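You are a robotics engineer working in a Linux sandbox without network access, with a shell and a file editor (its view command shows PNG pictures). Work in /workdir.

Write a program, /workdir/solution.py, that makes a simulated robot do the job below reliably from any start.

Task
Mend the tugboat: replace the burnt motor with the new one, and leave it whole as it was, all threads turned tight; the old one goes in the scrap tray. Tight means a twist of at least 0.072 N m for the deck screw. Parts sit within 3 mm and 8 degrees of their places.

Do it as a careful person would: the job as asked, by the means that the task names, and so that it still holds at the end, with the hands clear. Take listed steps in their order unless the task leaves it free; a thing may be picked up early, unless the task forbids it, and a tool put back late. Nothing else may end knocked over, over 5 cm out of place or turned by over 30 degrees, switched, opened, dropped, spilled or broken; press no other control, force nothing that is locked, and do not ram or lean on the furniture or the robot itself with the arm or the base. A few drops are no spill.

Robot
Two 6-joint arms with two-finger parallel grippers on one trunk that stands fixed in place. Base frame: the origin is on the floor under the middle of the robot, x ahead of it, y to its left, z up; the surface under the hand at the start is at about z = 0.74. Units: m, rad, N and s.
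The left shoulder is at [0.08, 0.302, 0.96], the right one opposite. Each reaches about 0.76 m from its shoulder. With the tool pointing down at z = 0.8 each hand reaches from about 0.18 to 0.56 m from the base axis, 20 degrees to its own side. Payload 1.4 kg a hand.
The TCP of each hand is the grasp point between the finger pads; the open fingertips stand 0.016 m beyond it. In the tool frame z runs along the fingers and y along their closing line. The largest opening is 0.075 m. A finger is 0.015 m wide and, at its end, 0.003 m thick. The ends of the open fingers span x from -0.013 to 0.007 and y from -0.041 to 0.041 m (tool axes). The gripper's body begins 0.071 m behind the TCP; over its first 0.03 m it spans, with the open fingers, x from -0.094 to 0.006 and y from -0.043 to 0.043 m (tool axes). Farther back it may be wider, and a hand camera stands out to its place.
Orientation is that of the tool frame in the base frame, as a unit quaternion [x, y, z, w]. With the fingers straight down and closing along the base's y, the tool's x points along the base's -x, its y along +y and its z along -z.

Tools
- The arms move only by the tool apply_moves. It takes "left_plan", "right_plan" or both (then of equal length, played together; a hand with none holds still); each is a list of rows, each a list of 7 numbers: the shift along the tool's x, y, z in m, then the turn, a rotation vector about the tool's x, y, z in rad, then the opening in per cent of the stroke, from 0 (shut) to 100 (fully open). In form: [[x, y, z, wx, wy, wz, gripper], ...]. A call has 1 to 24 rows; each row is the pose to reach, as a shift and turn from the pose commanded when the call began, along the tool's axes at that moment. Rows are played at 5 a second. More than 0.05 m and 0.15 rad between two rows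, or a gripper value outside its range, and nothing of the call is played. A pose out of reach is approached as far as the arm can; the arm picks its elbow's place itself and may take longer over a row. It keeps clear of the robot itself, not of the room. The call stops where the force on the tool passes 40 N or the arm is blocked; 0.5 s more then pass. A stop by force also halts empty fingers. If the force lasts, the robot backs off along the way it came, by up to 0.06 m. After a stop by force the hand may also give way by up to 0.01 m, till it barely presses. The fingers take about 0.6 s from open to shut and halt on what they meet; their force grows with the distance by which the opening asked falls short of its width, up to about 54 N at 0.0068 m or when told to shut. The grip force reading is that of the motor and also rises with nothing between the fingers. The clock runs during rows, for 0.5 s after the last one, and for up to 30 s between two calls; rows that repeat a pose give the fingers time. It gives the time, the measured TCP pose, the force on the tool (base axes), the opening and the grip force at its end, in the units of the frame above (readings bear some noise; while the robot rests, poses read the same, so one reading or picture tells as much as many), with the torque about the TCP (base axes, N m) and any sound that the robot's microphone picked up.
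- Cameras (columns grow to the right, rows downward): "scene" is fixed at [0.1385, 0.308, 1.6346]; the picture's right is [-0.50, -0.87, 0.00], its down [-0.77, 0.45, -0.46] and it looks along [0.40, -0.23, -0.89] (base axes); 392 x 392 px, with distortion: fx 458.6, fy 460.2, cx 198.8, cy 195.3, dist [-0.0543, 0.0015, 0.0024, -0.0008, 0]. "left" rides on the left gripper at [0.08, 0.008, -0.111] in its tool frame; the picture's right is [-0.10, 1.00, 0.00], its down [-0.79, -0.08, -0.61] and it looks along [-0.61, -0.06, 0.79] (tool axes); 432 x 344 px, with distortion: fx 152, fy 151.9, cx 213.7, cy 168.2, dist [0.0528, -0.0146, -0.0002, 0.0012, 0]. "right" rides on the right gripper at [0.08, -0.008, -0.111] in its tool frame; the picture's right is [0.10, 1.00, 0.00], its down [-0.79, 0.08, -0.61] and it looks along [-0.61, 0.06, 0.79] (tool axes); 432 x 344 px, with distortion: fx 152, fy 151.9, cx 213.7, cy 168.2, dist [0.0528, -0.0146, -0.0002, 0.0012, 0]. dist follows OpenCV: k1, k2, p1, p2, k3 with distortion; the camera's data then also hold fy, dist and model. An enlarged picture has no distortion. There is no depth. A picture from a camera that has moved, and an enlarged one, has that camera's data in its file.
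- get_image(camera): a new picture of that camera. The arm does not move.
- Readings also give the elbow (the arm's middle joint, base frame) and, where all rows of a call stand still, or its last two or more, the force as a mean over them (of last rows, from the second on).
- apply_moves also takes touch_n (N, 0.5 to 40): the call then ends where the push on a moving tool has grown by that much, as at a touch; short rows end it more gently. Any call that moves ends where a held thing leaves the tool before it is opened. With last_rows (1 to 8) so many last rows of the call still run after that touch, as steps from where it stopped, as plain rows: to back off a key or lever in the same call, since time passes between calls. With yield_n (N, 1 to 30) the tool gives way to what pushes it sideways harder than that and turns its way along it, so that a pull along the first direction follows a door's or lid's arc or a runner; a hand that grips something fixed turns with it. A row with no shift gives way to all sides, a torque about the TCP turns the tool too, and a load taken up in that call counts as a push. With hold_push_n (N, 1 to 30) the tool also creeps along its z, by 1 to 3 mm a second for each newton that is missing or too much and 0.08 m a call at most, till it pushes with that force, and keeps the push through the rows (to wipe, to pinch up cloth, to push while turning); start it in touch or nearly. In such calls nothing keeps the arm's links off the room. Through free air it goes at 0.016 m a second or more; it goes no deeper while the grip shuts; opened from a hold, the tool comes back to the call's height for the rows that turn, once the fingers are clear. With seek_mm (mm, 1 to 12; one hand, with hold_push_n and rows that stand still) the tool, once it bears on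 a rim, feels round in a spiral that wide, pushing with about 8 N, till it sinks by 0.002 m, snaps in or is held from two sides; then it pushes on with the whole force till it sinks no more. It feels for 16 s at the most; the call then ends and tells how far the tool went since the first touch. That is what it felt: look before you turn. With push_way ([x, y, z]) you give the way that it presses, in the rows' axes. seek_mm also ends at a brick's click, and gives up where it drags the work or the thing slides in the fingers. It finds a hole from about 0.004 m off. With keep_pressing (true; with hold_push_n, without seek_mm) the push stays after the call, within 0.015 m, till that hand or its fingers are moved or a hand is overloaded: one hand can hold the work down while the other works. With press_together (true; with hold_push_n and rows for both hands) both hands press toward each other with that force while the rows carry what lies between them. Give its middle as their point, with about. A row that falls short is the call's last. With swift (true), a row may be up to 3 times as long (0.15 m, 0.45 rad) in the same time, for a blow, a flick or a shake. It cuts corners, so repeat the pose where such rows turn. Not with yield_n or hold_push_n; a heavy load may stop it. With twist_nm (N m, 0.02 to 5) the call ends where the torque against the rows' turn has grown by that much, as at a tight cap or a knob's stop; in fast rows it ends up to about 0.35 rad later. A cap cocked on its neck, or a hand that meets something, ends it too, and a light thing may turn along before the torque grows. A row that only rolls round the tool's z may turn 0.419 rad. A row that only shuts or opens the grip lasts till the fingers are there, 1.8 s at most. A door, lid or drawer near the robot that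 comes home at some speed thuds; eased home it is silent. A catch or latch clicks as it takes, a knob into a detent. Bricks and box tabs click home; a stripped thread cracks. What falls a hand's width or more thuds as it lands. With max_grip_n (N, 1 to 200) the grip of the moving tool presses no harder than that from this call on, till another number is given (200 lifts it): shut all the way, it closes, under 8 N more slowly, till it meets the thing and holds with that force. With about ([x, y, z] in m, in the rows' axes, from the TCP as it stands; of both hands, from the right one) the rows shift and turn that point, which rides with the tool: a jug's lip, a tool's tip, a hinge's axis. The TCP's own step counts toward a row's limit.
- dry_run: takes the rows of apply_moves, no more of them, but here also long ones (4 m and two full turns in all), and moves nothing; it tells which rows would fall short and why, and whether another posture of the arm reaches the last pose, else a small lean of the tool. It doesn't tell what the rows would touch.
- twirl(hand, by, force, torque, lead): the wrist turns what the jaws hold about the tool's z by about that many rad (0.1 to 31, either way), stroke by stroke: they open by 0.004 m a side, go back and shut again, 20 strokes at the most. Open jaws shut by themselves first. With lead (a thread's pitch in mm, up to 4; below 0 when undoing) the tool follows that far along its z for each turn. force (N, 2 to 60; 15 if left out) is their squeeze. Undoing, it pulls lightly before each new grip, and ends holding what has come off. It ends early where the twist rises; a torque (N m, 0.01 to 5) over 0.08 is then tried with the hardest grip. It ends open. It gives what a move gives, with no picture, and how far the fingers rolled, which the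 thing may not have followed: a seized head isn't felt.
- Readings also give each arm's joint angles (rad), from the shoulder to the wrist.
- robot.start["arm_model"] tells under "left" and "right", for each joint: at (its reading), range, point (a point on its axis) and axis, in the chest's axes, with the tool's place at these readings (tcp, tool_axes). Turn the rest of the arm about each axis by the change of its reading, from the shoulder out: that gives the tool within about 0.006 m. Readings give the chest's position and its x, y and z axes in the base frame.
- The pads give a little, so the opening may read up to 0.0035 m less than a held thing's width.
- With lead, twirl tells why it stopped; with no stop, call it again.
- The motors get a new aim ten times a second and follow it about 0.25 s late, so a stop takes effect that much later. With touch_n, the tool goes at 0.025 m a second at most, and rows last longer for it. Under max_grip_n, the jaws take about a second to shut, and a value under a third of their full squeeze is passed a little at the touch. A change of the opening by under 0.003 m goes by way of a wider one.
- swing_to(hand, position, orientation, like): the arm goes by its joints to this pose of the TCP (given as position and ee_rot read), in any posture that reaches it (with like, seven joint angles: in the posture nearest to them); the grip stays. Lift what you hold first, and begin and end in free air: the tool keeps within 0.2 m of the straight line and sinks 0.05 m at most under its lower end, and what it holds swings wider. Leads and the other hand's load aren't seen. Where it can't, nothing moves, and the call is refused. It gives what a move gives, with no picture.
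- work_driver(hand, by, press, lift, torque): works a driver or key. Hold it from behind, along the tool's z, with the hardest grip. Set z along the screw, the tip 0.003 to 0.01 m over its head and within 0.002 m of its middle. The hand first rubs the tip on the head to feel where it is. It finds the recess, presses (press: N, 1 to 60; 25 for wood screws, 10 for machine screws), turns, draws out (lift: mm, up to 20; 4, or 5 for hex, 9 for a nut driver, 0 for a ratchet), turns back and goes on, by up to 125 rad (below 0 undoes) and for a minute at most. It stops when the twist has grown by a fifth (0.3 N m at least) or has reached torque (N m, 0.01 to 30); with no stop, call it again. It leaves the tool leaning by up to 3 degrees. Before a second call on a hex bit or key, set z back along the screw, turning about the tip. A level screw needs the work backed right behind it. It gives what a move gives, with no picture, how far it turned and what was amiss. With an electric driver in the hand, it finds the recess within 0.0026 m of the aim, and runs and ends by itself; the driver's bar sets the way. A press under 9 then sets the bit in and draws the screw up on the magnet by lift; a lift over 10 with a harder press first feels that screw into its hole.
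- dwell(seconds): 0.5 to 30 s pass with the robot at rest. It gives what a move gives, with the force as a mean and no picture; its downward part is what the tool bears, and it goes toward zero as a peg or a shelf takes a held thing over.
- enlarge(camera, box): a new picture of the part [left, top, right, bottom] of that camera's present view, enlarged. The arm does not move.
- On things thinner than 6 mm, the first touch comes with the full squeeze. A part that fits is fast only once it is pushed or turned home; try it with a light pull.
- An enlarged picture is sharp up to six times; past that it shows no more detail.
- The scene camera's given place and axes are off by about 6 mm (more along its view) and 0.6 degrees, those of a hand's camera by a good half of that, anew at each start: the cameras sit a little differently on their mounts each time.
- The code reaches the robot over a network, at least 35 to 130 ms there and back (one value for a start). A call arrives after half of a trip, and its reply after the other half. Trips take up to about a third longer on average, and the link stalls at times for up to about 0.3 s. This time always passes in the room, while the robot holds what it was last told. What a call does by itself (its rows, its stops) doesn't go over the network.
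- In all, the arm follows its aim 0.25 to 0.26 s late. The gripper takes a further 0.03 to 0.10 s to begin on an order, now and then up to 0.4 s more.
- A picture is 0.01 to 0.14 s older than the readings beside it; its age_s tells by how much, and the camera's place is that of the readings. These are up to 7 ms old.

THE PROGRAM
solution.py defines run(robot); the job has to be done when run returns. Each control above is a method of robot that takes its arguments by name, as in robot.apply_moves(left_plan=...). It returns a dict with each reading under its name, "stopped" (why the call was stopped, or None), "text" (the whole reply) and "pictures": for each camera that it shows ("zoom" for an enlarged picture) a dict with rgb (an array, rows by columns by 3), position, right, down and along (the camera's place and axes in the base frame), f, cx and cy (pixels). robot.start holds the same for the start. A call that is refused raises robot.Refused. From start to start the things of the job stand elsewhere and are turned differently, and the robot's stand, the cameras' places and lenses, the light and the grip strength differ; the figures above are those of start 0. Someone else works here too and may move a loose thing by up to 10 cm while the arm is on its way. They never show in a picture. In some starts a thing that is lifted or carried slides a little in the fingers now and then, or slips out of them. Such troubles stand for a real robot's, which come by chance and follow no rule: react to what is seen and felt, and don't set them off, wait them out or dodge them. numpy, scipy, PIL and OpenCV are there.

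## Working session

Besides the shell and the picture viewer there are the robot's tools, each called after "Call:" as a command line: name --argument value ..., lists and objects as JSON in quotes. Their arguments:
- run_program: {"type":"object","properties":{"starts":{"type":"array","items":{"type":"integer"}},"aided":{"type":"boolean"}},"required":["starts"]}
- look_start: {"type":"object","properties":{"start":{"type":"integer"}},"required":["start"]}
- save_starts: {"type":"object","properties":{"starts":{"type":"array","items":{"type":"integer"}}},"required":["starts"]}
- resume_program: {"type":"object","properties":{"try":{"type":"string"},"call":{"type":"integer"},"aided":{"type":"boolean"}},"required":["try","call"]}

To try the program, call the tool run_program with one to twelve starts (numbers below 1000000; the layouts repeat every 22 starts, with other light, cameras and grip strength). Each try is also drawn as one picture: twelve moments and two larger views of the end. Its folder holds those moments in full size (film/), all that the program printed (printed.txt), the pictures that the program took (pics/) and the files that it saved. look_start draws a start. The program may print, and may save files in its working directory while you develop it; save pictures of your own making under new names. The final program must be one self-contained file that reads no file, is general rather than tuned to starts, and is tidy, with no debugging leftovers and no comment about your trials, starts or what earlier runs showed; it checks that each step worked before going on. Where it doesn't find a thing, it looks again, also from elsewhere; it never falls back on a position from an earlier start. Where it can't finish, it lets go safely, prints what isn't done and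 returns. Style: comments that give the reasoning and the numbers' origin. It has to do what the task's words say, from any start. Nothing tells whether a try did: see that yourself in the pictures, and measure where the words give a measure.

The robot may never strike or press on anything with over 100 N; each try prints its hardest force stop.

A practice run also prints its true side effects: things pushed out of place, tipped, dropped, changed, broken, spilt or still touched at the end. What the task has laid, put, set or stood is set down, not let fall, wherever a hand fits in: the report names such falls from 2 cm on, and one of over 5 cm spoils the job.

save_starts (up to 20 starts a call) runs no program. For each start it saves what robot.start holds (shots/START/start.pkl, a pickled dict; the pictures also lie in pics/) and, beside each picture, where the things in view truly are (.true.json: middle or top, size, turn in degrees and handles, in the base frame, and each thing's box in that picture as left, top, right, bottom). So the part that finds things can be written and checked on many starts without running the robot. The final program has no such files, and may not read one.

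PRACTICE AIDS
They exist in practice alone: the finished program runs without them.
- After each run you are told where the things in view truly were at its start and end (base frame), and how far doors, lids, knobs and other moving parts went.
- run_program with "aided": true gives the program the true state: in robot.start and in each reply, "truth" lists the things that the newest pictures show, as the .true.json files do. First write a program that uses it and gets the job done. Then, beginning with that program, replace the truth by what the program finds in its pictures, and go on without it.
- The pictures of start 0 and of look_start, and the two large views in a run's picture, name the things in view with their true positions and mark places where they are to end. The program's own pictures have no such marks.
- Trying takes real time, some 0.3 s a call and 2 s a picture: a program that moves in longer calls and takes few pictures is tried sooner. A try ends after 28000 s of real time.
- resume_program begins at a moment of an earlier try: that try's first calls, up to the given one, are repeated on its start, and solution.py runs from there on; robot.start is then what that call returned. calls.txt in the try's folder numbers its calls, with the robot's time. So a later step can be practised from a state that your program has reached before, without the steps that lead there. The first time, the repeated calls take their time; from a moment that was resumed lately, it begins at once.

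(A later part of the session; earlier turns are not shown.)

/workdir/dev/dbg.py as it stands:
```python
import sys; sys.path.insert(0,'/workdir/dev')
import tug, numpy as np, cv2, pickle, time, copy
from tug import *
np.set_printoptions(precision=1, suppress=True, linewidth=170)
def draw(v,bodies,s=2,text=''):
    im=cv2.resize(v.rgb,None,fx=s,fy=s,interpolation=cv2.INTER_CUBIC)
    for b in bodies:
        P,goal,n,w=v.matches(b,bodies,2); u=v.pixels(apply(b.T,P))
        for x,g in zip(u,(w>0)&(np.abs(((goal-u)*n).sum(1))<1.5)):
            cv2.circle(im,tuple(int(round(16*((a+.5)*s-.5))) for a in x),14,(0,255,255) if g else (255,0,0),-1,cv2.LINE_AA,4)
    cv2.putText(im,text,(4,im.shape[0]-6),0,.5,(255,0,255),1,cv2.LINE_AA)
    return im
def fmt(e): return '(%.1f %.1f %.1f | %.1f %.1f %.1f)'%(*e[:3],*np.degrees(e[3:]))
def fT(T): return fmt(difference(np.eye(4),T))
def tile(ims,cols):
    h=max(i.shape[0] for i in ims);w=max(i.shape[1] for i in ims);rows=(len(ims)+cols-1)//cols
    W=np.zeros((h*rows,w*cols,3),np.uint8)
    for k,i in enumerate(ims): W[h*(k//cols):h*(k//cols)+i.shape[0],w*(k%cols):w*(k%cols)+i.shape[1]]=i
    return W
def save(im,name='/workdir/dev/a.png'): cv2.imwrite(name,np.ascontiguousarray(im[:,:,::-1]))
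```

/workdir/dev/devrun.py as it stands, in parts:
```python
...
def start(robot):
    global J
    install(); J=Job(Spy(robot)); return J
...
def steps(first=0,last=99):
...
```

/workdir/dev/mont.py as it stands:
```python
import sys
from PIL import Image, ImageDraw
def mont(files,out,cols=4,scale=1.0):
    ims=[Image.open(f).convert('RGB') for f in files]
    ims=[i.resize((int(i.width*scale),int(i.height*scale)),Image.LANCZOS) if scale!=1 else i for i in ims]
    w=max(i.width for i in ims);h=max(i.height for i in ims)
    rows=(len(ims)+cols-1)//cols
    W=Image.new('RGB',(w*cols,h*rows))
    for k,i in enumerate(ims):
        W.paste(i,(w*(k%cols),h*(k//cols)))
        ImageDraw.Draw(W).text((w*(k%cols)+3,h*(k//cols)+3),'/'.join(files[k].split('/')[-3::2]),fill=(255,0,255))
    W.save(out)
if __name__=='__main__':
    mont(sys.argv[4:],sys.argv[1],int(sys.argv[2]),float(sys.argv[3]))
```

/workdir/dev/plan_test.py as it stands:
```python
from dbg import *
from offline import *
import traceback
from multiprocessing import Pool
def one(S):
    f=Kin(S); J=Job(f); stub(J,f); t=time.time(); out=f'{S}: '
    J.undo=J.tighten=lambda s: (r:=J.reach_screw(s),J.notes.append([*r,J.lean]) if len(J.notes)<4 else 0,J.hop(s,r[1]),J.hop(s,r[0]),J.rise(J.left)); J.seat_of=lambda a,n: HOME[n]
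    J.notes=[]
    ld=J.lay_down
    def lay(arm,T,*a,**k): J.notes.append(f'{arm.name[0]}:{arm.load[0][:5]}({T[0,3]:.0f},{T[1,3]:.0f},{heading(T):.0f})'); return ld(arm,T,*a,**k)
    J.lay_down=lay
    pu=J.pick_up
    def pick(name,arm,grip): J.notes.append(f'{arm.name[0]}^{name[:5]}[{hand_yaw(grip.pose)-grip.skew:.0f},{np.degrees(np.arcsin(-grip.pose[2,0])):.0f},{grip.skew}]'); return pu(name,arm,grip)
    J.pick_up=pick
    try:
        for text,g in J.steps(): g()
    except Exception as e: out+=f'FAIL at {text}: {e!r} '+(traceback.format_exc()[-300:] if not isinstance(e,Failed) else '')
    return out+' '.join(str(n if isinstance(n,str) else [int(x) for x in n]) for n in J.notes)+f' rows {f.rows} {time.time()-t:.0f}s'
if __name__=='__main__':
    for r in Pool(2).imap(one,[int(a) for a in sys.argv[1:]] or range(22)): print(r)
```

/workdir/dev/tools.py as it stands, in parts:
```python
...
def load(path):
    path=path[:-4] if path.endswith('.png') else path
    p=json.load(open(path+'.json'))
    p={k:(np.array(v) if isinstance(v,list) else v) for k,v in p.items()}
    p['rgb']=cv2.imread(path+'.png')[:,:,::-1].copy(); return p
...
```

```bash
cd /workdir/dev; export OMP_NUM_THREADS=1; timeout 570 python3 plan_test.py 2>&1 | cut -c1-330
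```

```text
0: l:wheel(-94,36,0) [-87, 62, 20] [-95, 55, 20] l:deck(-78,196,0) l:clip(-174,36,0) l:burnt(65,-204,-128) l^new m[90,20,0] l^clip[90,-0,0] l^deck[-0,20,0] l^wheel[90,-20,0] rows 1664 7s
1: l:wheel(-94,36,0) [-87, 62, 20] [-92, 57, 20] l:deck(-190,36,0) l:clip(-78,116,0) l:burnt(-14,148,0) l^burnt[90,10,0] l:burnt(49,-209,-123) l^new m[90,30,-15] l:new m(-14,148,0) l^new m[90,-0,0] l^clip[90,-0,0] l^deck[-0,20,0] l^wheel[90,-20,0] rows 1982 11s
2: l:wheel(-94,36,0) [-90, 60, 20] [-95, 35, 20] l:deck(-190,84,0) l:clip(-78,116,0) l:burnt(-14,148,0) l^burnt[-90,30,0] l:burnt(66,-210,50) l^new m[90,-0,0] l^clip[90,-0,0] l^deck[-0,20,0] l^wheel[90,-20,0] rows 1893 11s
3: l:wheel(-94,36,0) [-95, 55, 20] [-112, 37, 20] l:deck(98,52,0) l:clip(-78,116,0) l:burnt(-14,148,0) l^burnt[-90,20,0] l:burnt(-8,-246,37) r^new m[-0,30,0] r:new m(-94,-60,0) l^new m[-90,10,0] l^clip[90,-20,0] l^deck[-0,30,0] l^wheel[-90,30,0] rows 2074 10s
4: l:wheel(-94,4,0) [-90, 60, 20] [-100, 50, 20] l:deck(-78,196,0) l:clip(18,164,0) l:burnt(-190,36,0) l^burnt[-90,10,0] l:burnt(11,-228,49) l^new m[90,-0,0] l^clip[90,-0,0] l^deck[-0,20,0] l^wheel[90,-20,0] rows 1875 12s
5: l:wheel(-94,36,0) [-87, 62, 20] [-92, 57, 20] l:deck(-190,36,0) l:clip(-78,116,0) l:burnt(0,-208,-126) l^new m[180,30,0] l:new m(-94,-60,60) l^new m[-90,10,0] l^clip[90,-0,0] l^deck[-0,20,0] l^wheel[90,-20,0] rows 1877 9s
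6: l:wheel(-94,36,0) [-75, 65, 20] [-75, 40, 20] l:deck(-190,36,0) l:clip(-78,116,0) l:burnt(-14,148,0) l^burnt[90,20,0] l:burnt(-10,-248,-127) l^new m[90,10,0] l^clip[90,-20,0] l^deck[-0,20,0] l^wheel[90,-30,0] rows 1935 13s
7: l:wheel(-94,84,0) [-97, 52, 20] [-90, 20, 28] l:deck(-190,84,0) l:clip(-46,164,0) l:burnt(18,148,0) l^burnt[-90,30,0] l:burnt(38,-211,46) l^new m[-90,20,0] l^clip[90,-10,0] l^deck[-0,20,0] l^wheel[-90,40,0] rows 1870 12s
8: l:wheel(-94,36,0) [-87, 62, 20] [-92, 57, 20] l:deck(-190,36,0) l:clip(-78,116,0) l:burnt(-14,148,0) l^burnt[90,20,0] l:burnt(86,-285,-130) l^new m[90,20,0] l^clip[90,-0,0] l^deck[-0,20,0] l^wheel[90,-20,0] rows 1810 9s
9: l:wheel(-94,36,0) [-87, 62, 20] [-95, 55, 20] l:deck(98,36,0) l:clip(-78,116,0) l:burnt(-14,148,0) l^burnt[90,20,0] l:burnt(158,-249,-126) l^new m[-90,30,0] l^clip[90,-0,0] l^deck[-0,20,0] l^wheel[90,-20,0] rows 1863 11s
10: l:wheel(-94,36,0) [-90, 60, 20] [-95, 35, 20] l:deck(-190,36,0) l:clip(-78,116,0) l:burnt(-78,180,-30) l^burnt[90,-0,0] l:burnt(-78,180,-30) r^burnt[90,50,0] r:burnt(100,-227,-75) r^new m[-90,53,-46] r:new m(-94,180,120) l^new m[-90,10,0] l^clip[90,-0,0] l^deck[-0,20,0] l^wheel[90,-20,0] rows 2268 22s
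11: l:wheel(-94,36,0) [-87, 62, 20] [-92, 57, 20] l:deck(-190,36,0) l:clip(-78,116,0) l:burnt(-14,148,0) l^burnt[90,20,0] l:burnt(108,-200,-120) l^new m[-90,30,0] l^clip[90,-0,0] l^deck[-0,20,0] l^wheel[90,-20,0] rows 1849 11s
12: l:wheel(-94,36,0) [-87, 62, 20] [-92, 57, 20] l:deck(-190,36,0) l:clip(-78,116,0) l:burnt(-94,-60,-30) r^burnt[90,30,0] r:burnt(151,-263,-71) r^new m[-90,46,0] r:new m(-94,-44,90) l^new m[-90,10,0] l^clip[90,-0,0] l^deck[-0,20,0] l^wheel[90,-20,0] rows 2065 15s
13: l:wheel(-94,36,0) [-95, 55, 20] [-112, 37, 20] l:deck(98,52,0) l:clip(-78,116,0) l:burnt(-94,-60,0) r^burnt[90,-0,0] r:burnt(63,-318,-44) l^new m[180,40,0] l:new m(-78,-44,90) l^new m[-90,10,0] l^clip[90,-20,0] l^deck[-0,30,0] l^wheel[-90,30,0] rows 2066 16s
14: l:wheel(-94,36,0) [-90, 60, 20] [-95, 55, 20] l:deck(-190,36,0) l:clip(-78,116,0) l:burnt(-14,148,0) l^burnt[90,20,0] l:burnt(74,-266,-133) l^new m[-90,30,0] l^clip[90,-0,0] l^deck[-0,20,0] l^wheel[90,-20,0] rows 1831 12s
15: l:wheel(-94,36,0) [-87, 62, 20] [-92, 57, 20] l:deck(98,36,0) l:clip(-78,116,0) l:burnt(-14,148,0) l^burnt[90,10,0] l:burnt(116,-175,-120) l^new m[90,20,0] l^clip[90,-0,0] l^deck[-0,20,0] l^wheel[90,-20,0] rows 1821 10s
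16: l:wheel(-94,36,0) [-87, 62, 20] [-92, 57, 20] l:deck(98,36,0) l:clip(-78,116,0) l:burnt(-14,148,0) l^burnt[90,30,0] l:burnt(160,-260,-124) l^new m[90,20,0] l^clip[90,-0,0] l^deck[-0,20,0] l^wheel[90,-20,0] rows 1796 10s
17: l:wheel(-94,36,0) [-90, 60, 20] [-100, 50, 20] l:deck(-190,36,0) l:clip(-78,116,0) l:burnt(-14,148,0) l^burnt[90,30,0] l:burnt(54,-282,-132) l^new m[90,40,0] l:new m(-62,180,0) l^new m[90,-0,0] l^clip[90,-0,0] l^deck[-0,20,0] l^wheel[90,-20,0] rows 1973 13s
18: l:wheel(-94,36,0) [-87, 62, 20] [-92, 57, 20] l:deck(-190,36,0) l:clip(-78,116,0) l:burnt(-14,148,0) l^burnt[-90,20,0] l:burnt(82,-249,55) l^new m[-90,53,-28] l:new m(-94,-60,30) l^new m[-90,10,0] l^clip[90,-0,0] l^deck[-0,20,0] l^wheel[90,-20,0] rows 2033 11s
19: l:wheel(-94,36,0) [-87, 62, 20] [-92, 57, 20] l:deck(98,36,0) l:clip(-78,116,0) l:burnt(-14,148,0) l^burnt[90,30,0] l:burnt(126,-295,-128) l^new m[-90,40,46] l:new m(-14,148,0) l^new m[90,-0,0] l^clip[90,-0,0] l^deck[-0,20,0] l^wheel[90,-20,0] rows 1996 11s
20: l:wheel(-94,36,0) [-92, 57, 20] [-97, 52, 20] l:deck(-190,36,0) l:clip(-78,116,0) l:burnt(-14,148,0) l^burnt[90,20,0] l:burnt(17,-262,-139) l^new m[180,53,0] l:new m(-94,-60,90) l^new m[-90,10,0] l^clip[90,-0,0] l^deck[-0,20,0] l^wheel[90,-30,0] rows 2009 11s
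21: l:wheel(-94,116,0) [-87, 62, 20] [-92, 57, 20] l:deck(-174,-12,0) l:clip(-14,164,0) l:burnt(-94,-76,-30) l^burnt[90,20,0] l:burnt(81,-209,-122) l^new m[90,-0,0] l^clip[90,-0,0] l^deck[-0,20,0] l^wheel[90,-20,0] rows 1783 8s
```

```bash
cd /workdir; cat > solution.py <<'EOF'
import sys; sys.path.insert(0,'/workdir/dev')
import devrun as D
from dbg import *
def run(robot):
    J=D.start(robot); D.steps(0)
EOF
cp -r dev/src /tmp/src_backup_4
```

```text
(no output)
```

Call:
run_program --starts '[34,35,36,37,38,39,40,41,42,43,44,45]' --aided true

```text
start 34: the program ran to its end; ended at 1308 s after 664 calls; force stops 1, the hardest at 40 N; side effects: none; picture: runs/053_start34/film.png
truly, at the start (base frame, m): tugboat hull middle [0.515, 0.176, 0.775], turned -90.0 degrees; new motor middle [0.625, 0.027, 0.748], turned -153.0 degrees; boat deck middle [0.515, 0.176, 0.805], turned -90.0 degrees; wheelhouse middle [0.515, 0.154, 0.808], turned -90.0 degrees; scrap tray top [0.666, -0.087, 0.744], turned -141.0 degrees; cross screwdriver middle [0.417, -0.063, 0.755], turned -117.0 degrees; screw tray middle [0.625, 0.38, 0.746], turned -90.0 degrees; scrap tray middle [0.666, -0.087, 0.752], turned -141.0 degrees
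truly, at the end (base frame, m): tugboat hull middle [0.516, 0.177, 0.775], turned -90.0 degrees; boat deck middle [0.516, 0.177, 0.805], turned -88.0 degrees; deck screw middle [0.525, 0.247, 0.789], turned -12.0 degrees; wheelhouse middle [0.516, 0.155, 0.808], turned -88.0 degrees; burnt motor middle [0.675, -0.087, 0.752], turned 19.0 degrees; scrap tray top [0.666, -0.087, 0.744], turned -141.0 degrees; cross screwdriver middle [0.417, -0.063, 0.755], turned -117.0 degrees; screw tray middle [0.625, 0.38, 0.746], turned -90.0 degrees
SNAP 13 at call 664 pics 150 clock 1307.8

start 35: the program ran to its end; ended at 1293 s after 659 calls; force stops 0; side effects: none; picture: runs/053_start35/film.png
truly, at the start (base frame, m): tugboat hull middle [0.465, 0.026, 0.775], turned -90.0 degrees; new motor middle [0.376, -0.17, 0.748], turned -120.0 degrees; boat deck middle [0.465, 0.026, 0.805], turned -90.0 degrees; wheelhouse middle [0.465, 0.004, 0.808], turned -90.0 degrees; scrap tray top [0.528, -0.292, 0.744], turned 168.0 degrees; cross screwdriver middle [0.387, -0.314, 0.755], turned -79.0 degrees; scrap tray middle [0.528, -0.292, 0.752], turned 168.0 degrees; screw tray middle [0.575, 0.23, 0.746], turned -90.0 degrees
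truly, at the end (base frame, m): tugboat hull middle [0.465, 0.025, 0.775], turned -90.0 degrees; boat deck middle [0.465, 0.024, 0.805], turned -89.0 degrees; wheelhouse middle [0.465, 0.003, 0.808], turned -90.0 degrees; burnt motor middle [0.532, -0.293, 0.752], turned -2.0 degrees; scrap tray top [0.528, -0.291, 0.744], turned 168.0 degrees; cross screwdriver middle [0.387, -0.314, 0.755], turned -79.0 degrees; scrap tray middle [0.528, -0.291, 0.752], turned 168.0 degrees; screw tray middle [0.575, 0.23, 0.746], turned -90.0 degrees
SNAP 13 at call 659 pics 135 clock 1293.3

start 36: the program ran to its end; ended at 1290 s after 678 calls; force stops 0; side effects: none; picture: runs/053_start36/film.png
truly, at the start (base frame, m): tugboat hull middle [0.465, 0.126, 0.775], turned -90.0 degrees; new motor middle [0.593, 0.099, 0.748], turned 140.0 degrees; boat deck middle [0.465, 0.126, 0.805], turned -90.0 degrees; wheelhouse middle [0.465, 0.104, 0.808], turned -90.0 degrees; scrap tray top [0.539, -0.14, 0.744], turned -81.0 degrees; cross screwdriver middle [0.365, -0.185, 0.755], turned -53.0 degrees; screw tray middle [0.575, 0.33, 0.746], turned -90.0 degrees; scrap tray middle [0.539, -0.14, 0.752], turned -81.0 degrees
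truly, at the end (base frame, m): tugboat hull middle [0.466, 0.125, 0.775], turned -89.0 degrees; boat deck middle [0.466, 0.124, 0.805], turned -88.0 degrees; deck screw middle [0.474, 0.195, 0.789], turned -52.0 degrees; wheelhouse middle [0.466, 0.103, 0.808], turned -88.0 degrees; burnt motor middle [0.536, -0.136, 0.752], turned 136.0 degrees; scrap tray top [0.539, -0.14, 0.744], turned -81.0 degrees; cross screwdriver middle [0.365, -0.185, 0.755], turned -53.0 degrees; scrap tray middle [0.539, -0.14, 0.752], turned -81.0 degrees; screw tray middle [0.575, 0.33, 0.746], turned -90.0 degrees
SNAP 13 at call 678 pics 144 clock 1290.0

start 37: the program ran to its end; ended at 1215 s after 620 calls; force stops 0; side effects: none; picture: runs/053_start37/film.png
truly, at the start (base frame, m): tugboat hull middle [0.465, 0.176, 0.775], turned -90.0 degrees; new motor middle [0.338, 0.023, 0.748], turned -75.0 degrees; boat deck middle [0.465, 0.176, 0.805], turned -90.0 degrees; wheelhouse middle [0.465, 0.154, 0.808], turned -90.0 degrees; scrap tray top [0.591, -0.005, 0.744], turned -107.0 degrees; cross screwdriver middle [0.435, -0.078, 0.755], turned -60.0 degrees; scrap tray middle [0.591, -0.005, 0.752], turned -107.0 degrees; screw tray middle [0.575, 0.38, 0.746], turned -90.0 degrees
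truly, at the end (base frame, m): tugboat hull middle [0.465, 0.175, 0.775], turned -90.0 degrees; new motor middle [0.465, 0.208, 0.772], turned 89.0 degrees; boat deck middle [0.465, 0.174, 0.805], turned -89.0 degrees; deck screw middle [0.475, 0.245, 0.789], turned -43.0 degrees; wheelhouse middle [0.466, 0.153, 0.808], turned -90.0 degrees; burnt motor middle [0.592, -0.007, 0.752], turned -30.0 degrees; scrap tray top [0.591, -0.005, 0.744], turned -107.0 degrees; cross screwdriver middle [0.435, -0.078, 0.755], turned -60.0 degrees; screw tray middle [0.575, 0.38, 0.746], turned -90.0 degrees
SNAP 13 at call 620 pics 122 clock 1215.2

start 38: the program ran to its end; ended at 1264 s after 610 calls; force stops 0; side effects: none; picture: runs/053_start38/film.png
truly, at the start (base frame, m): tugboat hull middle [0.465, 0.176, 0.775], turned -90.0 degrees; new motor middle [0.434, -0.011, 0.748], turned 18.0 degrees; boat deck middle [0.465, 0.176, 0.805], turned -90.0 degrees; wheelhouse middle [0.465, 0.154, 0.808], turned -90.0 degrees; scrap tray top [0.625, -0.084, 0.744], turned 24.0 degrees; cross screwdriver middle [0.31, -0.082, 0.755], turned -85.0 degrees; screw tray middle [0.575, 0.38, 0.746], turned -90.0 degrees; scrap tray middle [0.625, -0.084, 0.752], turned 24.0 degrees; tugboat leaflet middle [0.757, 0.243, 0.873], turned -87.0 degrees
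truly, at the end (base frame, m): tugboat hull middle [0.466, 0.175, 0.775], turned -90.0 degrees; new motor middle [0.466, 0.209, 0.772], turned 91.0 degrees; boat deck middle [0.466, 0.175, 0.805], turned -88.0 degrees; deck screw middle [0.474, 0.245, 0.789], turned 2.0 degrees; wheelhouse middle [0.466, 0.153, 0.808], turned -89.0 degrees; burnt motor middle [0.627, -0.086, 0.752], turned -33.0 degrees; scrap tray top [0.625, -0.084, 0.744], turned 24.0 degrees; cross screwdriver middle [0.31, -0.082, 0.755], turned -85.0 degrees; screw tray middle [0.575, 0.38, 0.746], turned -90.0 degrees
SNAP 13 at call 610 pics 121 clock 1263.5

start 39: the program ran to its end; ended at 1312 s after 693 calls; force stops 0; side effects: none; picture: runs/053_start39/film.png
truly, at the start (base frame, m): tugboat hull middle [0.515, 0.126, 0.775], turned -90.0 degrees; new motor middle [0.642, 0.23, 0.748], turned -7.0 degrees; boat deck middle [0.515, 0.126, 0.805], turned -90.0 degrees; wheelhouse middle [0.515, 0.104, 0.808], turned -90.0 degrees; scrap tray top [0.578, -0.164, 0.744], turned -60.0 degrees; cross screwdriver middle [0.443, -0.229, 0.755], turned -103.0 degrees; screw tray middle [0.625, 0.33, 0.746], turned -90.0 degrees; scrap tray middle [0.578, -0.164, 0.752], turned -60.0 degrees
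truly, at the end (base frame, m): tugboat hull middle [0.516, 0.125, 0.775], turned -90.0 degrees; new motor middle [0.516, 0.159, 0.772], turned 91.0 degrees; boat deck middle [0.516, 0.125, 0.805], turned -90.0 degrees; deck screw middle [0.525, 0.195, 0.789], turned -105.0 degrees; wheelhouse middle [0.516, 0.103, 0.808], turned -90.0 degrees; burnt motor middle [0.572, -0.159, 0.752], turned 137.0 degrees; scrap tray top [0.578, -0.164, 0.744], turned -60.0 degrees; cross screwdriver middle [0.443, -0.229, 0.755], turned -103.0 degrees; scrap tray middle [0.578, -0.164, 0.752], turned -60.0 degrees; screw tray middle [0.625, 0.33, 0.746], turned -90.0 degrees
SNAP 13 at call 693 pics 143 clock 1311.8

start 40: the program ran to its end; ended at 1766 s after 1371 calls; force stops 0; side effects: none; picture: runs/053_start40/film.png
truly, at the start (base frame, m): tugboat hull middle [0.515, 0.176, 0.775], turned -90.0 degrees; new motor middle [0.661, 0.073, 0.748], turned 143.0 degrees; boat deck middle [0.515, 0.176, 0.805], turned -90.0 degrees; wheelhouse middle [0.515, 0.154, 0.808], turned -90.0 degrees; scrap tray top [0.607, -0.08, 0.744], turned -55.0 degrees; cross screwdriver middle [0.392, 0.003, 0.755], turned -72.0 degrees; scrap tray middle [0.607, -0.08, 0.752], turned -55.0 degrees; screw tray middle [0.625, 0.38, 0.746], turned -90.0 degrees
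truly, at the end (base frame, m): tugboat hull middle [0.514, 0.175, 0.775], turned -90.0 degrees; new motor middle [0.661, 0.073, 0.748], turned 143.0 degrees; boat deck middle [0.437, 0.371, 0.761], turned -91.0 degrees; blue cell middle [0.53, 0.157, 0.769], turned -90.0 degrees; motor clip middle [0.42, 0.132, 0.749], turned -89.0 degrees; wheelhouse middle [0.42, 0.213, 0.756], turned -91.0 degrees; burnt motor middle [0.599, -0.075, 0.752], turned 144.0 degrees; scrap tray top [0.607, -0.08, 0.744], turned -55.0 degrees; cross screwdriver middle [0.392, 0.003, 0.755], turned -72.0 degrees; screw tray middle [0.625, 0.38, 0.746], turned -90.0 degrees
  #608 step 7 Failed('the new motor could not be picked up')
  #906 step 7 Failed('the new motor could not be picked up')
  #1240 step 7 Failed('the new motor could not be picked up')
  #1371 step 7 Failed('the new motor is not to be seen standing on the table')
FAIL Failed('gave up at put the new motor in')
SNAP fail at call 1371 pics 979 clock 1761.8

start 41: the program ran to its end; ended at 2552 s after 2149 calls; force stops 0; side effects: none; picture: runs/053_start41/film.png
truly, at the start (base frame, m): tugboat hull middle [0.465, 0.176, 0.775], turned -90.0 degrees; new motor middle [0.633, 0.1, 0.748], turned 91.0 degrees; boat deck middle [0.465, 0.176, 0.805], turned -90.0 degrees; wheelhouse middle [0.465, 0.154, 0.808], turned -90.0 degrees; scrap tray top [0.591, -0.119, 0.744], turned -88.0 degrees; cross screwdriver middle [0.421, -0.117, 0.755], turned -80.0 degrees; screw tray middle [0.575, 0.38, 0.746], turned -90.0 degrees; scrap tray middle [0.591, -0.119, 0.752], turned -88.0 degrees
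truly, at the end (base frame, m): tugboat hull middle [0.465, 0.175, 0.775], turned -90.0 degrees; new motor middle [0.652, 0.04, 0.748], turned 96.0 degrees; boat deck middle [0.564, 0.211, 0.761], turned -91.0 degrees; blue cell middle [0.481, 0.157, 0.769], turned -90.0 degrees; motor clip middle [0.387, 0.291, 0.749], turned -90.0 degrees; wheelhouse middle [0.371, 0.211, 0.756], turned -90.0 degrees; burnt motor middle [0.592, -0.122, 0.752], turned -39.0 degrees; scrap tray top [0.591, -0.119, 0.744], turned -88.0 degrees; cross screwdriver middle [0.421, -0.117, 0.755], turned -80.0 degrees; scrap tray middle [0.591, -0.119, 0.752], turned -88.0 degrees; screw tray middle [0.575, 0.38, 0.746], turned -90.0 degrees; tugboat leaflet middle [0.781, 0.189, 0.873], turned -94.0 degrees; small parts carton middle [0.855, -0.28, 0.805], turned -95.0 degrees
  #773 step 7 Failed('the new motor could not be picked up')
  #1233 step 7 Failed('the new motor could not be picked up')
  #1690 step 7 Failed('the new motor could not be picked up')
  #2149 step 7 Failed('the new motor could not be picked up')
FAIL Failed('gave up at put the new motor in')
SNAP fail at call 2149 pics 1585 clock 2547.5

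start 42: the program ran to its end; ended at 1334 s after 680 calls; force stops 0; side effects: none; picture: runs/053_start42/film.png
truly, at the start (base frame, m): tugboat hull middle [0.465, 0.076, 0.775], turned -90.0 degrees; new motor middle [0.617, 0.036, 0.748], turned -162.0 degrees; boat deck middle [0.465, 0.076, 0.805], turned -90.0 degrees; wheelhouse middle [0.465, 0.054, 0.808], turned -90.0 degrees; scrap tray top [0.49, -0.195, 0.744], turned -124.0 degrees; cross screwdriver middle [0.322, -0.192, 0.755], turned -94.0 degrees; scrap tray middle [0.49, -0.195, 0.752], turned -124.0 degrees; screw tray middle [0.575, 0.28, 0.746], turned -90.0 degrees
truly, at the end (base frame, m): tugboat hull middle [0.465, 0.075, 0.775], turned -91.0 degrees; new motor middle [0.466, 0.109, 0.772], turned 89.0 degrees; boat deck middle [0.465, 0.074, 0.805], turned -90.0 degrees; wheelhouse middle [0.465, 0.053, 0.808], turned -90.0 degrees; burnt motor middle [0.481, -0.187, 0.752], turned -50.0 degrees; scrap tray top [0.49, -0.195, 0.744], turned -124.0 degrees; cross screwdriver middle [0.322, -0.192, 0.755], turned -94.0 degrees; scrap tray middle [0.49, -0.195, 0.752], turned -124.0 degrees; screw tray middle [0.575, 0.28, 0.746], turned -90.0 degrees
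SNAP 13 at call 680 pics 152 clock 1333.7

start 43: the program ran to its end; ended at 1403 s after 748 calls; force stops 0; side effects: none; picture: runs/053_start43/film.png
truly, at the start (base frame, m): tugboat hull middle [0.515, 0.176, 0.775], turned -90.0 degrees; new motor middle [0.43, 0.206, 0.748], turned 59.0 degrees; boat deck middle [0.515, 0.176, 0.805], turned -90.0 degrees; wheelhouse middle [0.515, 0.154, 0.808], turned -90.0 degrees; scrap tray top [0.596, -0.033, 0.744], turned -116.0 degrees; cross screwdriver middle [0.438, -0.137, 0.755], turned -62.0 degrees; scrap tray middle [0.596, -0.033, 0.752], turned -116.0 degrees; screw tray middle [0.625, 0.38, 0.746], turned -90.0 degrees
truly, at the end (base frame, m): tugboat hull middle [0.515, 0.176, 0.775], turned -91.0 degrees; new motor middle [0.516, 0.21, 0.772], turned 88.0 degrees; boat deck middle [0.515, 0.176, 0.805], turned -91.0 degrees; deck screw middle [0.525, 0.246, 0.789], turned 0.0 degrees; wheelhouse middle [0.514, 0.154, 0.808], turned -91.0 degrees; burnt motor middle [0.601, -0.038, 0.752], turned -35.0 degrees; scrap tray top [0.597, -0.033, 0.744], turned -116.0 degrees; cross screwdriver middle [0.438, -0.137, 0.755], turned -62.0 degrees; screw tray middle [0.625, 0.38, 0.746], turned -90.0 degrees
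SNAP 13 at call 748 pics 179 clock 1402.8

start 44: the program ran to its end; ended at 1226 s after 602 calls; force stops 0; side effects: none; picture: runs/053_start44/film.png
truly, at the start (base frame, m): tugboat hull middle [0.415, 0.176, 0.775], turned -90.0 degrees; new motor middle [0.506, 0.098, 0.748], turned 62.0 degrees; boat deck middle [0.415, 0.176, 0.805], turned -90.0 degrees; wheelhouse middle [0.415, 0.154, 0.808], turned -90.0 degrees; scrap tray top [0.48, -0.028, 0.744], turned -88.0 degrees; cross screwdriver middle [0.303, 0.042, 0.755], turned -109.0 degrees; scrap tray middle [0.48, -0.028, 0.752], turned -88.0 degrees; screw tray middle [0.525, 0.38, 0.746], turned -90.0 degrees; tugboat leaflet middle [0.707, 0.152, 0.873], turned -99.0 degrees
truly, at the end (base frame, m): tugboat hull middle [0.416, 0.175, 0.775], turned -89.0 degrees; boat deck middle [0.416, 0.175, 0.805], turned -88.0 degrees; deck screw middle [0.424, 0.245, 0.789], turned -21.0 degrees; wheelhouse middle [0.417, 0.153, 0.808], turned -88.0 degrees; burnt motor middle [0.485, -0.034, 0.752], turned -36.0 degrees; scrap tray top [0.479, -0.03, 0.744], turned -88.0 degrees; screw tray middle [0.525, 0.38, 0.746], turned -90.0 degrees; scrap tray middle [0.479, -0.03, 0.752], turned -88.0 degrees; cross screwdriver middle [0.303, 0.042, 0.755], turned -109.0 degrees
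SNAP 13 at call 602 pics 116 clock 1225.6

start 45: the program ran to its end; ended at 1250 s after 643 calls; force stops 0; side effects: none; picture: runs/053_start45/film.png
truly, at the start (base frame, m): tugboat hull middle [0.515, 0.176, 0.775], turned -90.0 degrees; new motor middle [0.66, 0.178, 0.748], turned 5.0 degrees; boat deck middle [0.515, 0.176, 0.805], turned -90.0 degrees; wheelhouse middle [0.515, 0.154, 0.808], turned -90.0 degrees; scrap tray top [0.574, -0.04, 0.744], turned 73.0 degrees; cross screwdriver middle [0.408, 0.034, 0.755], turned -80.0 degrees; scrap tray middle [0.574, -0.04, 0.752], turned 73.0 degrees; screw tray middle [0.625, 0.38, 0.746], turned -90.0 degrees
truly, at the end (base frame, m): tugboat hull middle [0.516, 0.176, 0.775], turned -89.0 degrees; new motor middle [0.515, 0.21, 0.772], turned 92.0 degrees; boat deck middle [0.516, 0.176, 0.805], turned -89.0 degrees; deck screw middle [0.523, 0.246, 0.789], turned -13.0 degrees; wheelhouse middle [0.516, 0.154, 0.808], turned -89.0 degrees; burnt motor middle [0.577, -0.042, 0.752], turned -33.0 degrees; scrap tray top [0.575, -0.04, 0.744], turned 73.0 degrees; screw tray middle [0.625, 0.38, 0.746], turned -90.0 degrees; cross screwdriver middle [0.408, 0.034, 0.755], turned -80.0 degrees
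SNAP 13 at call 643 pics 133 clock 1250.0
```

```bash
cd /workdir/runs; ls | tail -3; awk '/===== 7/{f=1} f' 053_start40/log.txt | grep -v '^      v' | cut -c1-210 | head -70
```

```text
053_start43
053_start44
053_start45
===== 7 put the new motor in
#331 fetch new motor
#331 .pick_up new motor left Grip(yaw -90 pitch 50 skew 46)
#331 ..travel left (137.5 -108.5 52.5 | -9.7 129.7 4.5) 51.75
   LOC new motor False (148.2 -105.9 7.5 | 0.0 0.0 52.5) T@333 [ 146. -103.    8.] yaw 53.0 tilt 0 unsure 3.0 elbow 0.92
#334 ..find new motor
#341 ...travel left (-211.4 74.7 194.2 | 17.1 154.2 -3.8)
#349 ...travel left (7.8 66.3 194.2 | 10.7 154.7 -2.4)
   FOUND new motor (148.0 -104.9 7.5 | 0.0 0.0 52.9) T@355 [ 146. -103.    8.] yaw 53.0 tilt 0
#356 .pick_up new motor left Grip(yaw -90 pitch 50 skew 46)
#356 ..travel left (137.3 -107.5 52.5 | -10.1 129.7 4.7) 51.75
   LOC new motor False (148.0 -104.9 7.5 | 0.0 0.0 52.9) T@358 [ 146. -103.    8.] yaw 53.0 tilt 0 unsure 1.8 elbow 0.92
#359 ..find new motor
#366 ...travel left (-211.4 74.7 194.2 | 17.1 154.2 -3.8)
#374 ...travel left (7.8 66.3 194.2 | 10.7 154.7 -2.4)
   FOUND new motor (147.8 -105.1 7.5 | 0.0 0.0 52.8) T@379 [ 146. -103.    8.] yaw 53.0 tilt 0
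#380 .pick_up new motor left Grip(yaw -90 pitch 50 skew 46)
#380 ..travel left (137.2 -107.8 52.5 | -10.0 129.7 4.7) 51.75
   LOC new motor False (147.8 -105.1 7.5 | 0.0 0.0 52.8) T@382 [ 146. -103.    8.] yaw 53.0 tilt 0 unsure 1.8 elbow 0.93
#383 ..find new motor
#390 ...travel left (-211.4 74.7 194.2 | 17.1 154.2 -3.8)
#398 ...travel left (7.8 66.3 194.2 | 10.7 154.7 -2.4)
   FOUND new motor (147.3 -104.8 7.5 | 0.0 0.0 52.8) T@404 [ 146. -103.    8.] yaw 53.0 tilt 0
#405 .pick_up new motor left Grip(yaw -90 pitch 50 skew 46)
#405 ..travel left (136.6 -107.4 52.5 | -9.9 129.7 4.6) 51.75
   LOC new motor False (147.3 -104.8 7.5 | 0.0 0.0 52.8) T@407 [ 146. -103.    8.] yaw 53.0 tilt 0 unsure 1.8 elbow 0.93
#408 ..find new motor
#415 ...travel left (-211.4 74.7 194.2 | 17.1 154.2 -3.8)
#423 ...travel left (7.8 66.3 194.2 | 10.7 154.7 -2.4)
#431 ...travel right (-195.1 -250.1 191.3 | -47.5 148.4 10.5)
#431 ....rest left
#440 ...travel right (16.6 -232.1 191.3 | -32.2 152.0 7.1)
#448 ...rest right
   FOUND new motor (148.2 -105.9 7.5 | 0.0 0.0 52.5) T@455 [ 146. -103.    8.] yaw 53.0 tilt 0
#456 .pick_up new motor left Grip(yaw -90 pitch 50 skew 46)
#456 ..travel left (137.5 -108.5 52.5 | -9.6 129.7 4.5) 51.75
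   LOC new motor False (148.2 -105.9 7.5 | 0.0 0.0 52.5) T@459 [ 146. -103.    8.] yaw 53.0 tilt 0 unsure 1.8 elbow 0.89
#460 ..find new motor
#467 ...travel left (-211.4 74.7 194.2 | 17.1 154.2 -3.8)
#475 ...travel left (7.8 66.3 194.2 | 10.7 154.7 -2.4)
   FOUND new motor (150.0 -105.7 7.5 | 0.0 0.0 52.9) T@482 [ 146. -103.    8.] yaw 53.0 tilt 0
#483 .pick_up new motor left Grip(yaw -90 pitch 50 skew 46)
#483 ..travel left (139.3 -108.4 52.5 | -10.1 129.7 4.7) 51.75
   LOC new motor False (150.0 -105.7 7.5 | 0.0 0.0 52.9) T@485 [ 146. -103.    8.] yaw 53.0 tilt 0 unsure 1.8 elbow 0.88
#486 ..find new motor
#493 ...travel left (-211.4 74.7 194.2 | 17.1 154.2 -3.8)
#501 ...travel left (7.8 66.3 194.2 | 10.7 154.7 -2.4)
   FOUND new motor (148.9 -105.0 7.5 | 0.0 0.0 52.9) T@508 [ 146. -103.    8.] yaw 53.0 tilt 0
#509 .pick_up new motor left Grip(yaw -90 pitch 50 skew 46)
#509 ..travel left (138.2 -107.7 52.5 | -10.1 129.7 4.7) 51.75
   LOC new motor False (148.9 -105.0 7.5 | 0.0 0.0 52.9) T@511 [ 146. -103.    8.] yaw 53.0 tilt 0 unsure 1.7 elbow 0.92
#512 ..find new motor
#519 ...travel left (-211.4 74.7 194.2 | 17.1 154.2 -3.8)
#527 ...travel left (7.8 66.3 194.2 | 10.7 154.7 -2.4)
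   FOUND new motor (148.1 -105.0 7.5 | 0.0 0.0 52.9) T@532 [ 146. -103.    8.] yaw 53.0 tilt 0
#533 .pick_up new motor left Grip(yaw -90 pitch 50 skew 46)
#533 ..travel left (137.4 -107.6 52.5 | -10.1 129.7 4.7) 51.75
   LOC new motor False (148.1 -105.0 7.5 | 0.0 0.0 52.9) T@535 [ 146. -103.    8.] yaw 53.0 tilt 0 unsure 1.7 elbow 0.91
#536 ..find new motor
#543 ...travel left (-211.4 74.7 194.2 | 17.1 154.2 -3.8)
#551 ...travel left (7.8 66.3 194.2 | 10.7 154.7 -2.4)
   FOUND new motor (148.1 -105.0 7.5 | 0.0 0.0 52.9) T@557 [ 146. -103.    8.] yaw 53.0 tilt 0
#558 .pick_up new motor left Grip(yaw -90 pitch 50 skew 46)
#558 ..travel left (137.4 -107.6 52.5 | -10.1 129.7 4.7) 51.75
   LOC new motor False (148.1 -105.0 7.5 | 0.0 0.0 52.9) T@560 [ 146. -103.    8.] yaw 53.0 tilt 0 unsure 1.7 elbow 0.93
#561 ..find new motor
#568 ...travel left (-211.4 74.7 194.2 | 17.1 154.2 -3.8)
#576 ...travel left (7.8 66.3 194.2 | 10.7 154.7 -2.4)
   FOUND new motor (147.9 -105.1 7.5 | 0.0 0.0 52.9) T@583 [ 146. -103.    8.] yaw 53.0 tilt 0
#584 .pick_up new motor left Grip(yaw -90 pitch 50 skew 46)
```

```bash
cd /workdir/runs; awk '/===== 7/{f=1} f' 053_start41/log.txt | grep -v '^      v' | cut -c1-210 | head -60
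```

```text
===== 7 put the new motor in
#317 fetch new motor
#317 .pick_up new motor left Grip(yaw -90 pitch 40 skew 46)
#317 ..travel left (161.6 -73.0 53.9 | 52.1 131.7 -18.9) 51.75
   LOC new motor False (168.8 -78.5 7.5 | 0.0 0.0 0.9) T@319 [ 187. -136.    8.] yaw 6.0 tilt 0 unsure 2.0 elbow 1.10
#320 ..find new motor
#330 ...travel left (-213.2 70.9 193.9 | 17.7 154.1 -3.9)
#338 ...travel left (6.2 60.8 193.9 | 10.2 154.7 -2.3)
#346 ...travel right (-186.4 -263.4 191.7 | -57.6 145.2 12.8)
#346 ....rest left
#355 ...travel right (19.7 -241.2 191.7 | -37.8 150.9 8.4)
   FOUND new motor (189.5 -137.2 7.5 | 0.0 0.0 4.9) T@362 [ 187. -136.    8.] yaw 6.0 tilt 0
#363 .pick_up new motor left Grip(yaw -0 pitch 53 skew 0)
#363 ..travel left (177.0 -136.4 52.0 | -5.5 126.9 2.7) 52
#363 ...rest right
   LOC new motor False (189.5 -137.2 7.5 | 0.0 0.0 4.9) T@367 [ 187. -136.    8.] yaw 6.0 tilt 0 unsure 2.1 elbow 1.07
#368 ..find new motor
#376 ...travel left (-213.2 70.9 193.9 | 17.7 154.1 -3.9)
#384 ...travel left (6.2 60.8 193.9 | 10.2 154.7 -2.3)
#392 ...travel right (-186.4 -263.4 191.7 | -57.6 145.2 12.8)
#392 ....rest left
#401 ...travel right (19.7 -241.2 191.7 | -37.8 150.9 8.4)
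   FOUND new motor (190.1 -137.1 7.5 | 0.0 0.0 5.0) T@408 [ 187. -136.    8.] yaw 6.0 tilt 0
#409 .pick_up new motor left Grip(yaw -0 pitch 53 skew 0)
#409 ..travel left (177.6 -136.4 52.0 | -5.6 126.9 2.8) 52
#409 ...rest right
   LOC new motor False (190.1 -137.1 7.5 | 0.0 0.0 5.0) T@413 [ 187. -136.    8.] yaw 6.0 tilt 0 unsure 2.0 elbow 1.06
#414 ..find new motor
#422 ...travel left (-213.2 70.9 193.9 | 17.7 154.1 -3.9)
#430 ...travel left (6.2 60.8 193.9 | 10.2 154.7 -2.3)
#438 ...travel right (-186.4 -263.4 191.7 | -57.6 145.2 12.8)
#438 ....rest left
#447 ...travel right (19.7 -241.2 191.7 | -37.8 150.9 8.4)
   FOUND new motor (190.4 -136.8 7.5 | 0.0 0.0 5.1) T@454 [ 187. -136.    8.] yaw 6.0 tilt 0
#455 .pick_up new motor left Grip(yaw -0 pitch 53 skew 0)
#455 ..travel left (178.0 -136.1 52.0 | -5.6 126.9 2.8) 52
#455 ...rest right
   LOC new motor False (190.4 -136.8 7.5 | 0.0 0.0 5.1) T@459 [ 187. -136.    8.] yaw 6.0 tilt 0 unsure 1.9 elbow 1.05
#460 ..find new motor
#467 ...travel left (-213.2 70.9 193.9 | 17.7 154.1 -3.9)
#475 ...travel left (6.2 60.8 193.9 | 10.2 154.7 -2.3)
#483 ...travel right (-186.4 -263.4 191.7 | -57.6 145.2 12.8)
#483 ....rest left
#492 ...travel right (19.7 -241.2 191.7 | -37.8 150.9 8.4)
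   FOUND new motor (190.7 -136.7 7.5 | 0.0 0.0 5.1) T@499 [ 187. -136.    8.] yaw 6.0 tilt 0
#500 .pick_up new motor left Grip(yaw -0 pitch 53 skew 0)
#500 ..travel left (178.2 -136.1 52.0 | -5.7 126.9 2.8) 52
#500 ...rest right
   LOC new motor False (190.7 -136.7 7.5 | 0.0 0.0 5.1) T@504 [ 187. -136.    8.] yaw 6.0 tilt 0 unsure 1.9 elbow 1.04
#505 ..find new motor
#513 ...travel left (-213.2 70.9 193.9 | 17.7 154.1 -3.9)
#521 ...travel left (6.2 60.8 193.9 | 10.2 154.7 -2.3)
#529 ...travel right (-186.4 -263.4 191.7 | -57.6 145.2 12.8)
#529 ....rest left
#538 ...travel right (19.7 -241.2 191.7 | -37.8 150.9 8.4)
   FOUND new motor (190.5 -136.8 7.5 | 0.0 0.0 5.1) T@545 [ 187. -136.    8.] yaw 6.0 tilt 0
#546 .pick_up new motor left Grip(yaw -0 pitch 53 skew 0)
#546 ..travel left (178.0 -136.1 52.0 | -5.7 126.9 2.8) 52
#546 ...rest right
   LOC new motor False (190.5 -136.8 7.5 | 0.0 0.0 5.1) T@550 [ 187. -136.    8.] yaw 6.0 tilt 0 unsure 1.9 elbow 1.05
```

```bash
cd /workdir/runs; for s in 40 41; do awk '/===== 7/{f=1} f' 053_start$s/log.txt | grep -B1 'LOC new' | grep '^      v' | head -4; done; cd /workdir/dev; python3 mont.py a.png 4 .7 $(for s in 40 41; do awk '/===== 7/{f=1} f' ../runs/053_start$s/log.txt | grep -B1 -E 'LOC new|FOUND' | grep '^      v' | head -4 | awk -v s=$s '{printf "../runs/053_start%s/v%03d.jpg ", s, substr($1,2)}'; done)
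```

```text
      v76 33/95 cam (0.0 0.0 0.0 | 0.0 0.0 0.0) body (165.1 -106.8 7.4 | -0.1 -0.1 49.7)
      v95 42/95 cam (0.0 0.0 -0.0 | 0.0 0.0 0.0) body (156.2 -105.6 8.9 | -0.3 -0.1 50.6)
      v113 40/95 cam (0.0 -0.0 -0.0 | -0.0 0.0 -0.0) body (161.5 -102.7 8.2 | -0.0 -0.0 57.2)
      v132 39/95 cam (0.0 0.0 -0.0 | 0.0 0.0 0.0) body (155.8 -104.7 8.7 | -0.3 -0.2 50.8)
      v66 27/95 cam (0.0 -0.0 0.0 | -0.0 -0.0 -0.0) body (203.9 -100.8 7.4 | -0.0 0.0 -3.3)
      v101 25/95 cam (-0.0 -0.0 0.0 | -0.0 -0.0 -0.0) body (208.3 -142.0 7.4 | 0.0 0.1 10.4)
      v134 29/95 cam (-0.0 0.0 0.0 | 0.0 -0.0 -0.0) body (210.2 -144.7 7.3 | -0.1 0.1 9.8)
      v167 33/95 cam (-0.0 0.0 -0.0 | 0.0 -0.0 -0.0) body (211.5 -144.3 7.6 | -0.1 0.1 10.0)
```

View /workdir/dev/a.png

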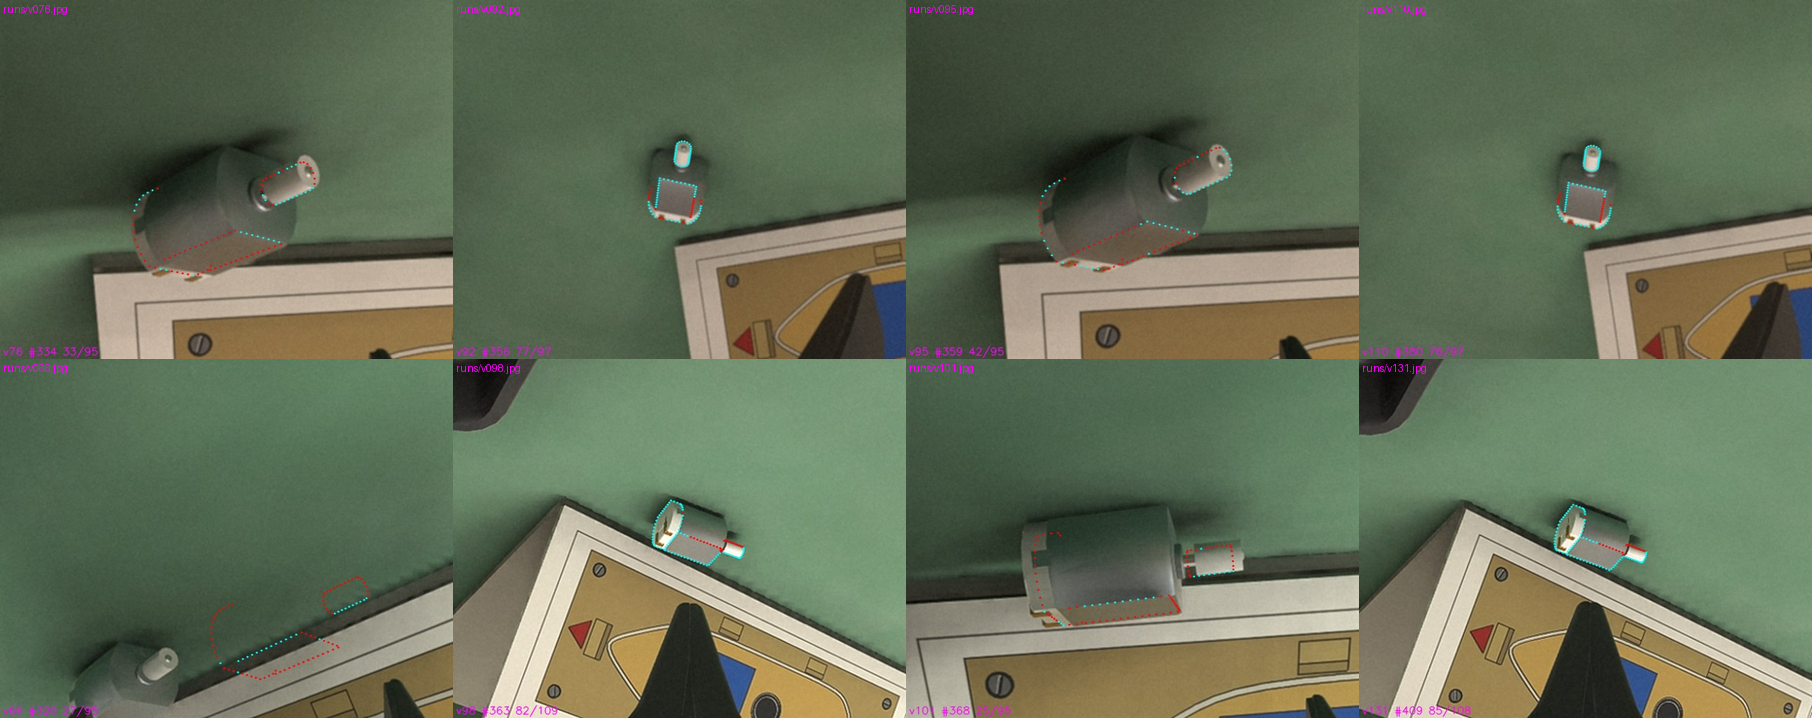

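```bash
cd /workdir/runs; grep -E '^      v(75|94|112) ' 053_start40/log.txt; grep -E '^      v(64|65|99|100|133) ' 053_start41/log.txt; cd /workdir/dev; python3 mont.py a.png 3 .9 ../runs/053_start40/v075.jpg ../runs/053_start41/v100.jpg ../runs/053_start41/v065.jpg; python3 - <<'EOF'
from dbg import *
for s,v in((40,75),(40,76),(41,100),(41,101)):
    rgb,f,c,cam,Ts=pickle.load(open(f'../runs/053_start{s}/v{v:03d}.pkl','rb')); print(s,v,cam[:3,3],np.round(cam[:3,2],2).tolist(),f)
EOF
```

```text
      v75 0/0 0/0 cam (-0.0 0.0 -0.0 | 0.0 0.0 0.0) body (0.6 -0.9 0.0 | -0.0 0.0 -0.1)
      v94 0/0 0/0 cam (-0.0 -0.0 -0.0 | 0.0 0.0 -0.0) body (-0.5 -1.5 -0.0 | -0.0 0.1 -0.1)
      v112 0/0 0/0 cam (0.0 0.0 -0.0 | 0.0 0.0 -0.0) body (-0.6 -1.6 -0.1 | -0.0 0.1 -0.1)
      v64 1/1 0/0 cam (-0.0 -0.0 -0.0 | -0.0 0.0 0.0) body (0.2 -0.6 0.1 | -0.0 0.0 0.4)
      v65 1/1 0/0 cam (-0.0 -0.0 -0.0 | -0.0 0.0 0.0) body (0.2 -0.6 0.1 | -0.0 0.0 0.4)
      v99 0/0 0/0 cam (0.0 -0.0 -0.0 | 0.0 -0.0 0.0) body (0.3 -0.3 0.1 | 0.0 0.1 0.3)
      v100 0/0 0/0 cam (0.0 -0.0 -0.0 | 0.0 -0.0 0.0) body (0.3 -0.3 0.1 | 0.0 0.1 0.3)
      v133 0/0 0/0 cam (0.0 0.0 -0.0 | 0.0 0.0 -0.0) body (0.2 -0.1 0.1 | 0.0 0.1 0.3)
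40 75 [   6.5 -120.9   64.4] [1.0, 0.08, -0.04] 235.1
40 76 [   6.5 -120.9   64.4] [1.0, 0.08, -0.04] 771.6
41 100 [  42.7 -135.2   57.1] [1.0, 0.02, 0.01] 246.7
41 101 [  42.7 -135.2   57.1] [1.0, 0.02, 0.01] 781.3
```

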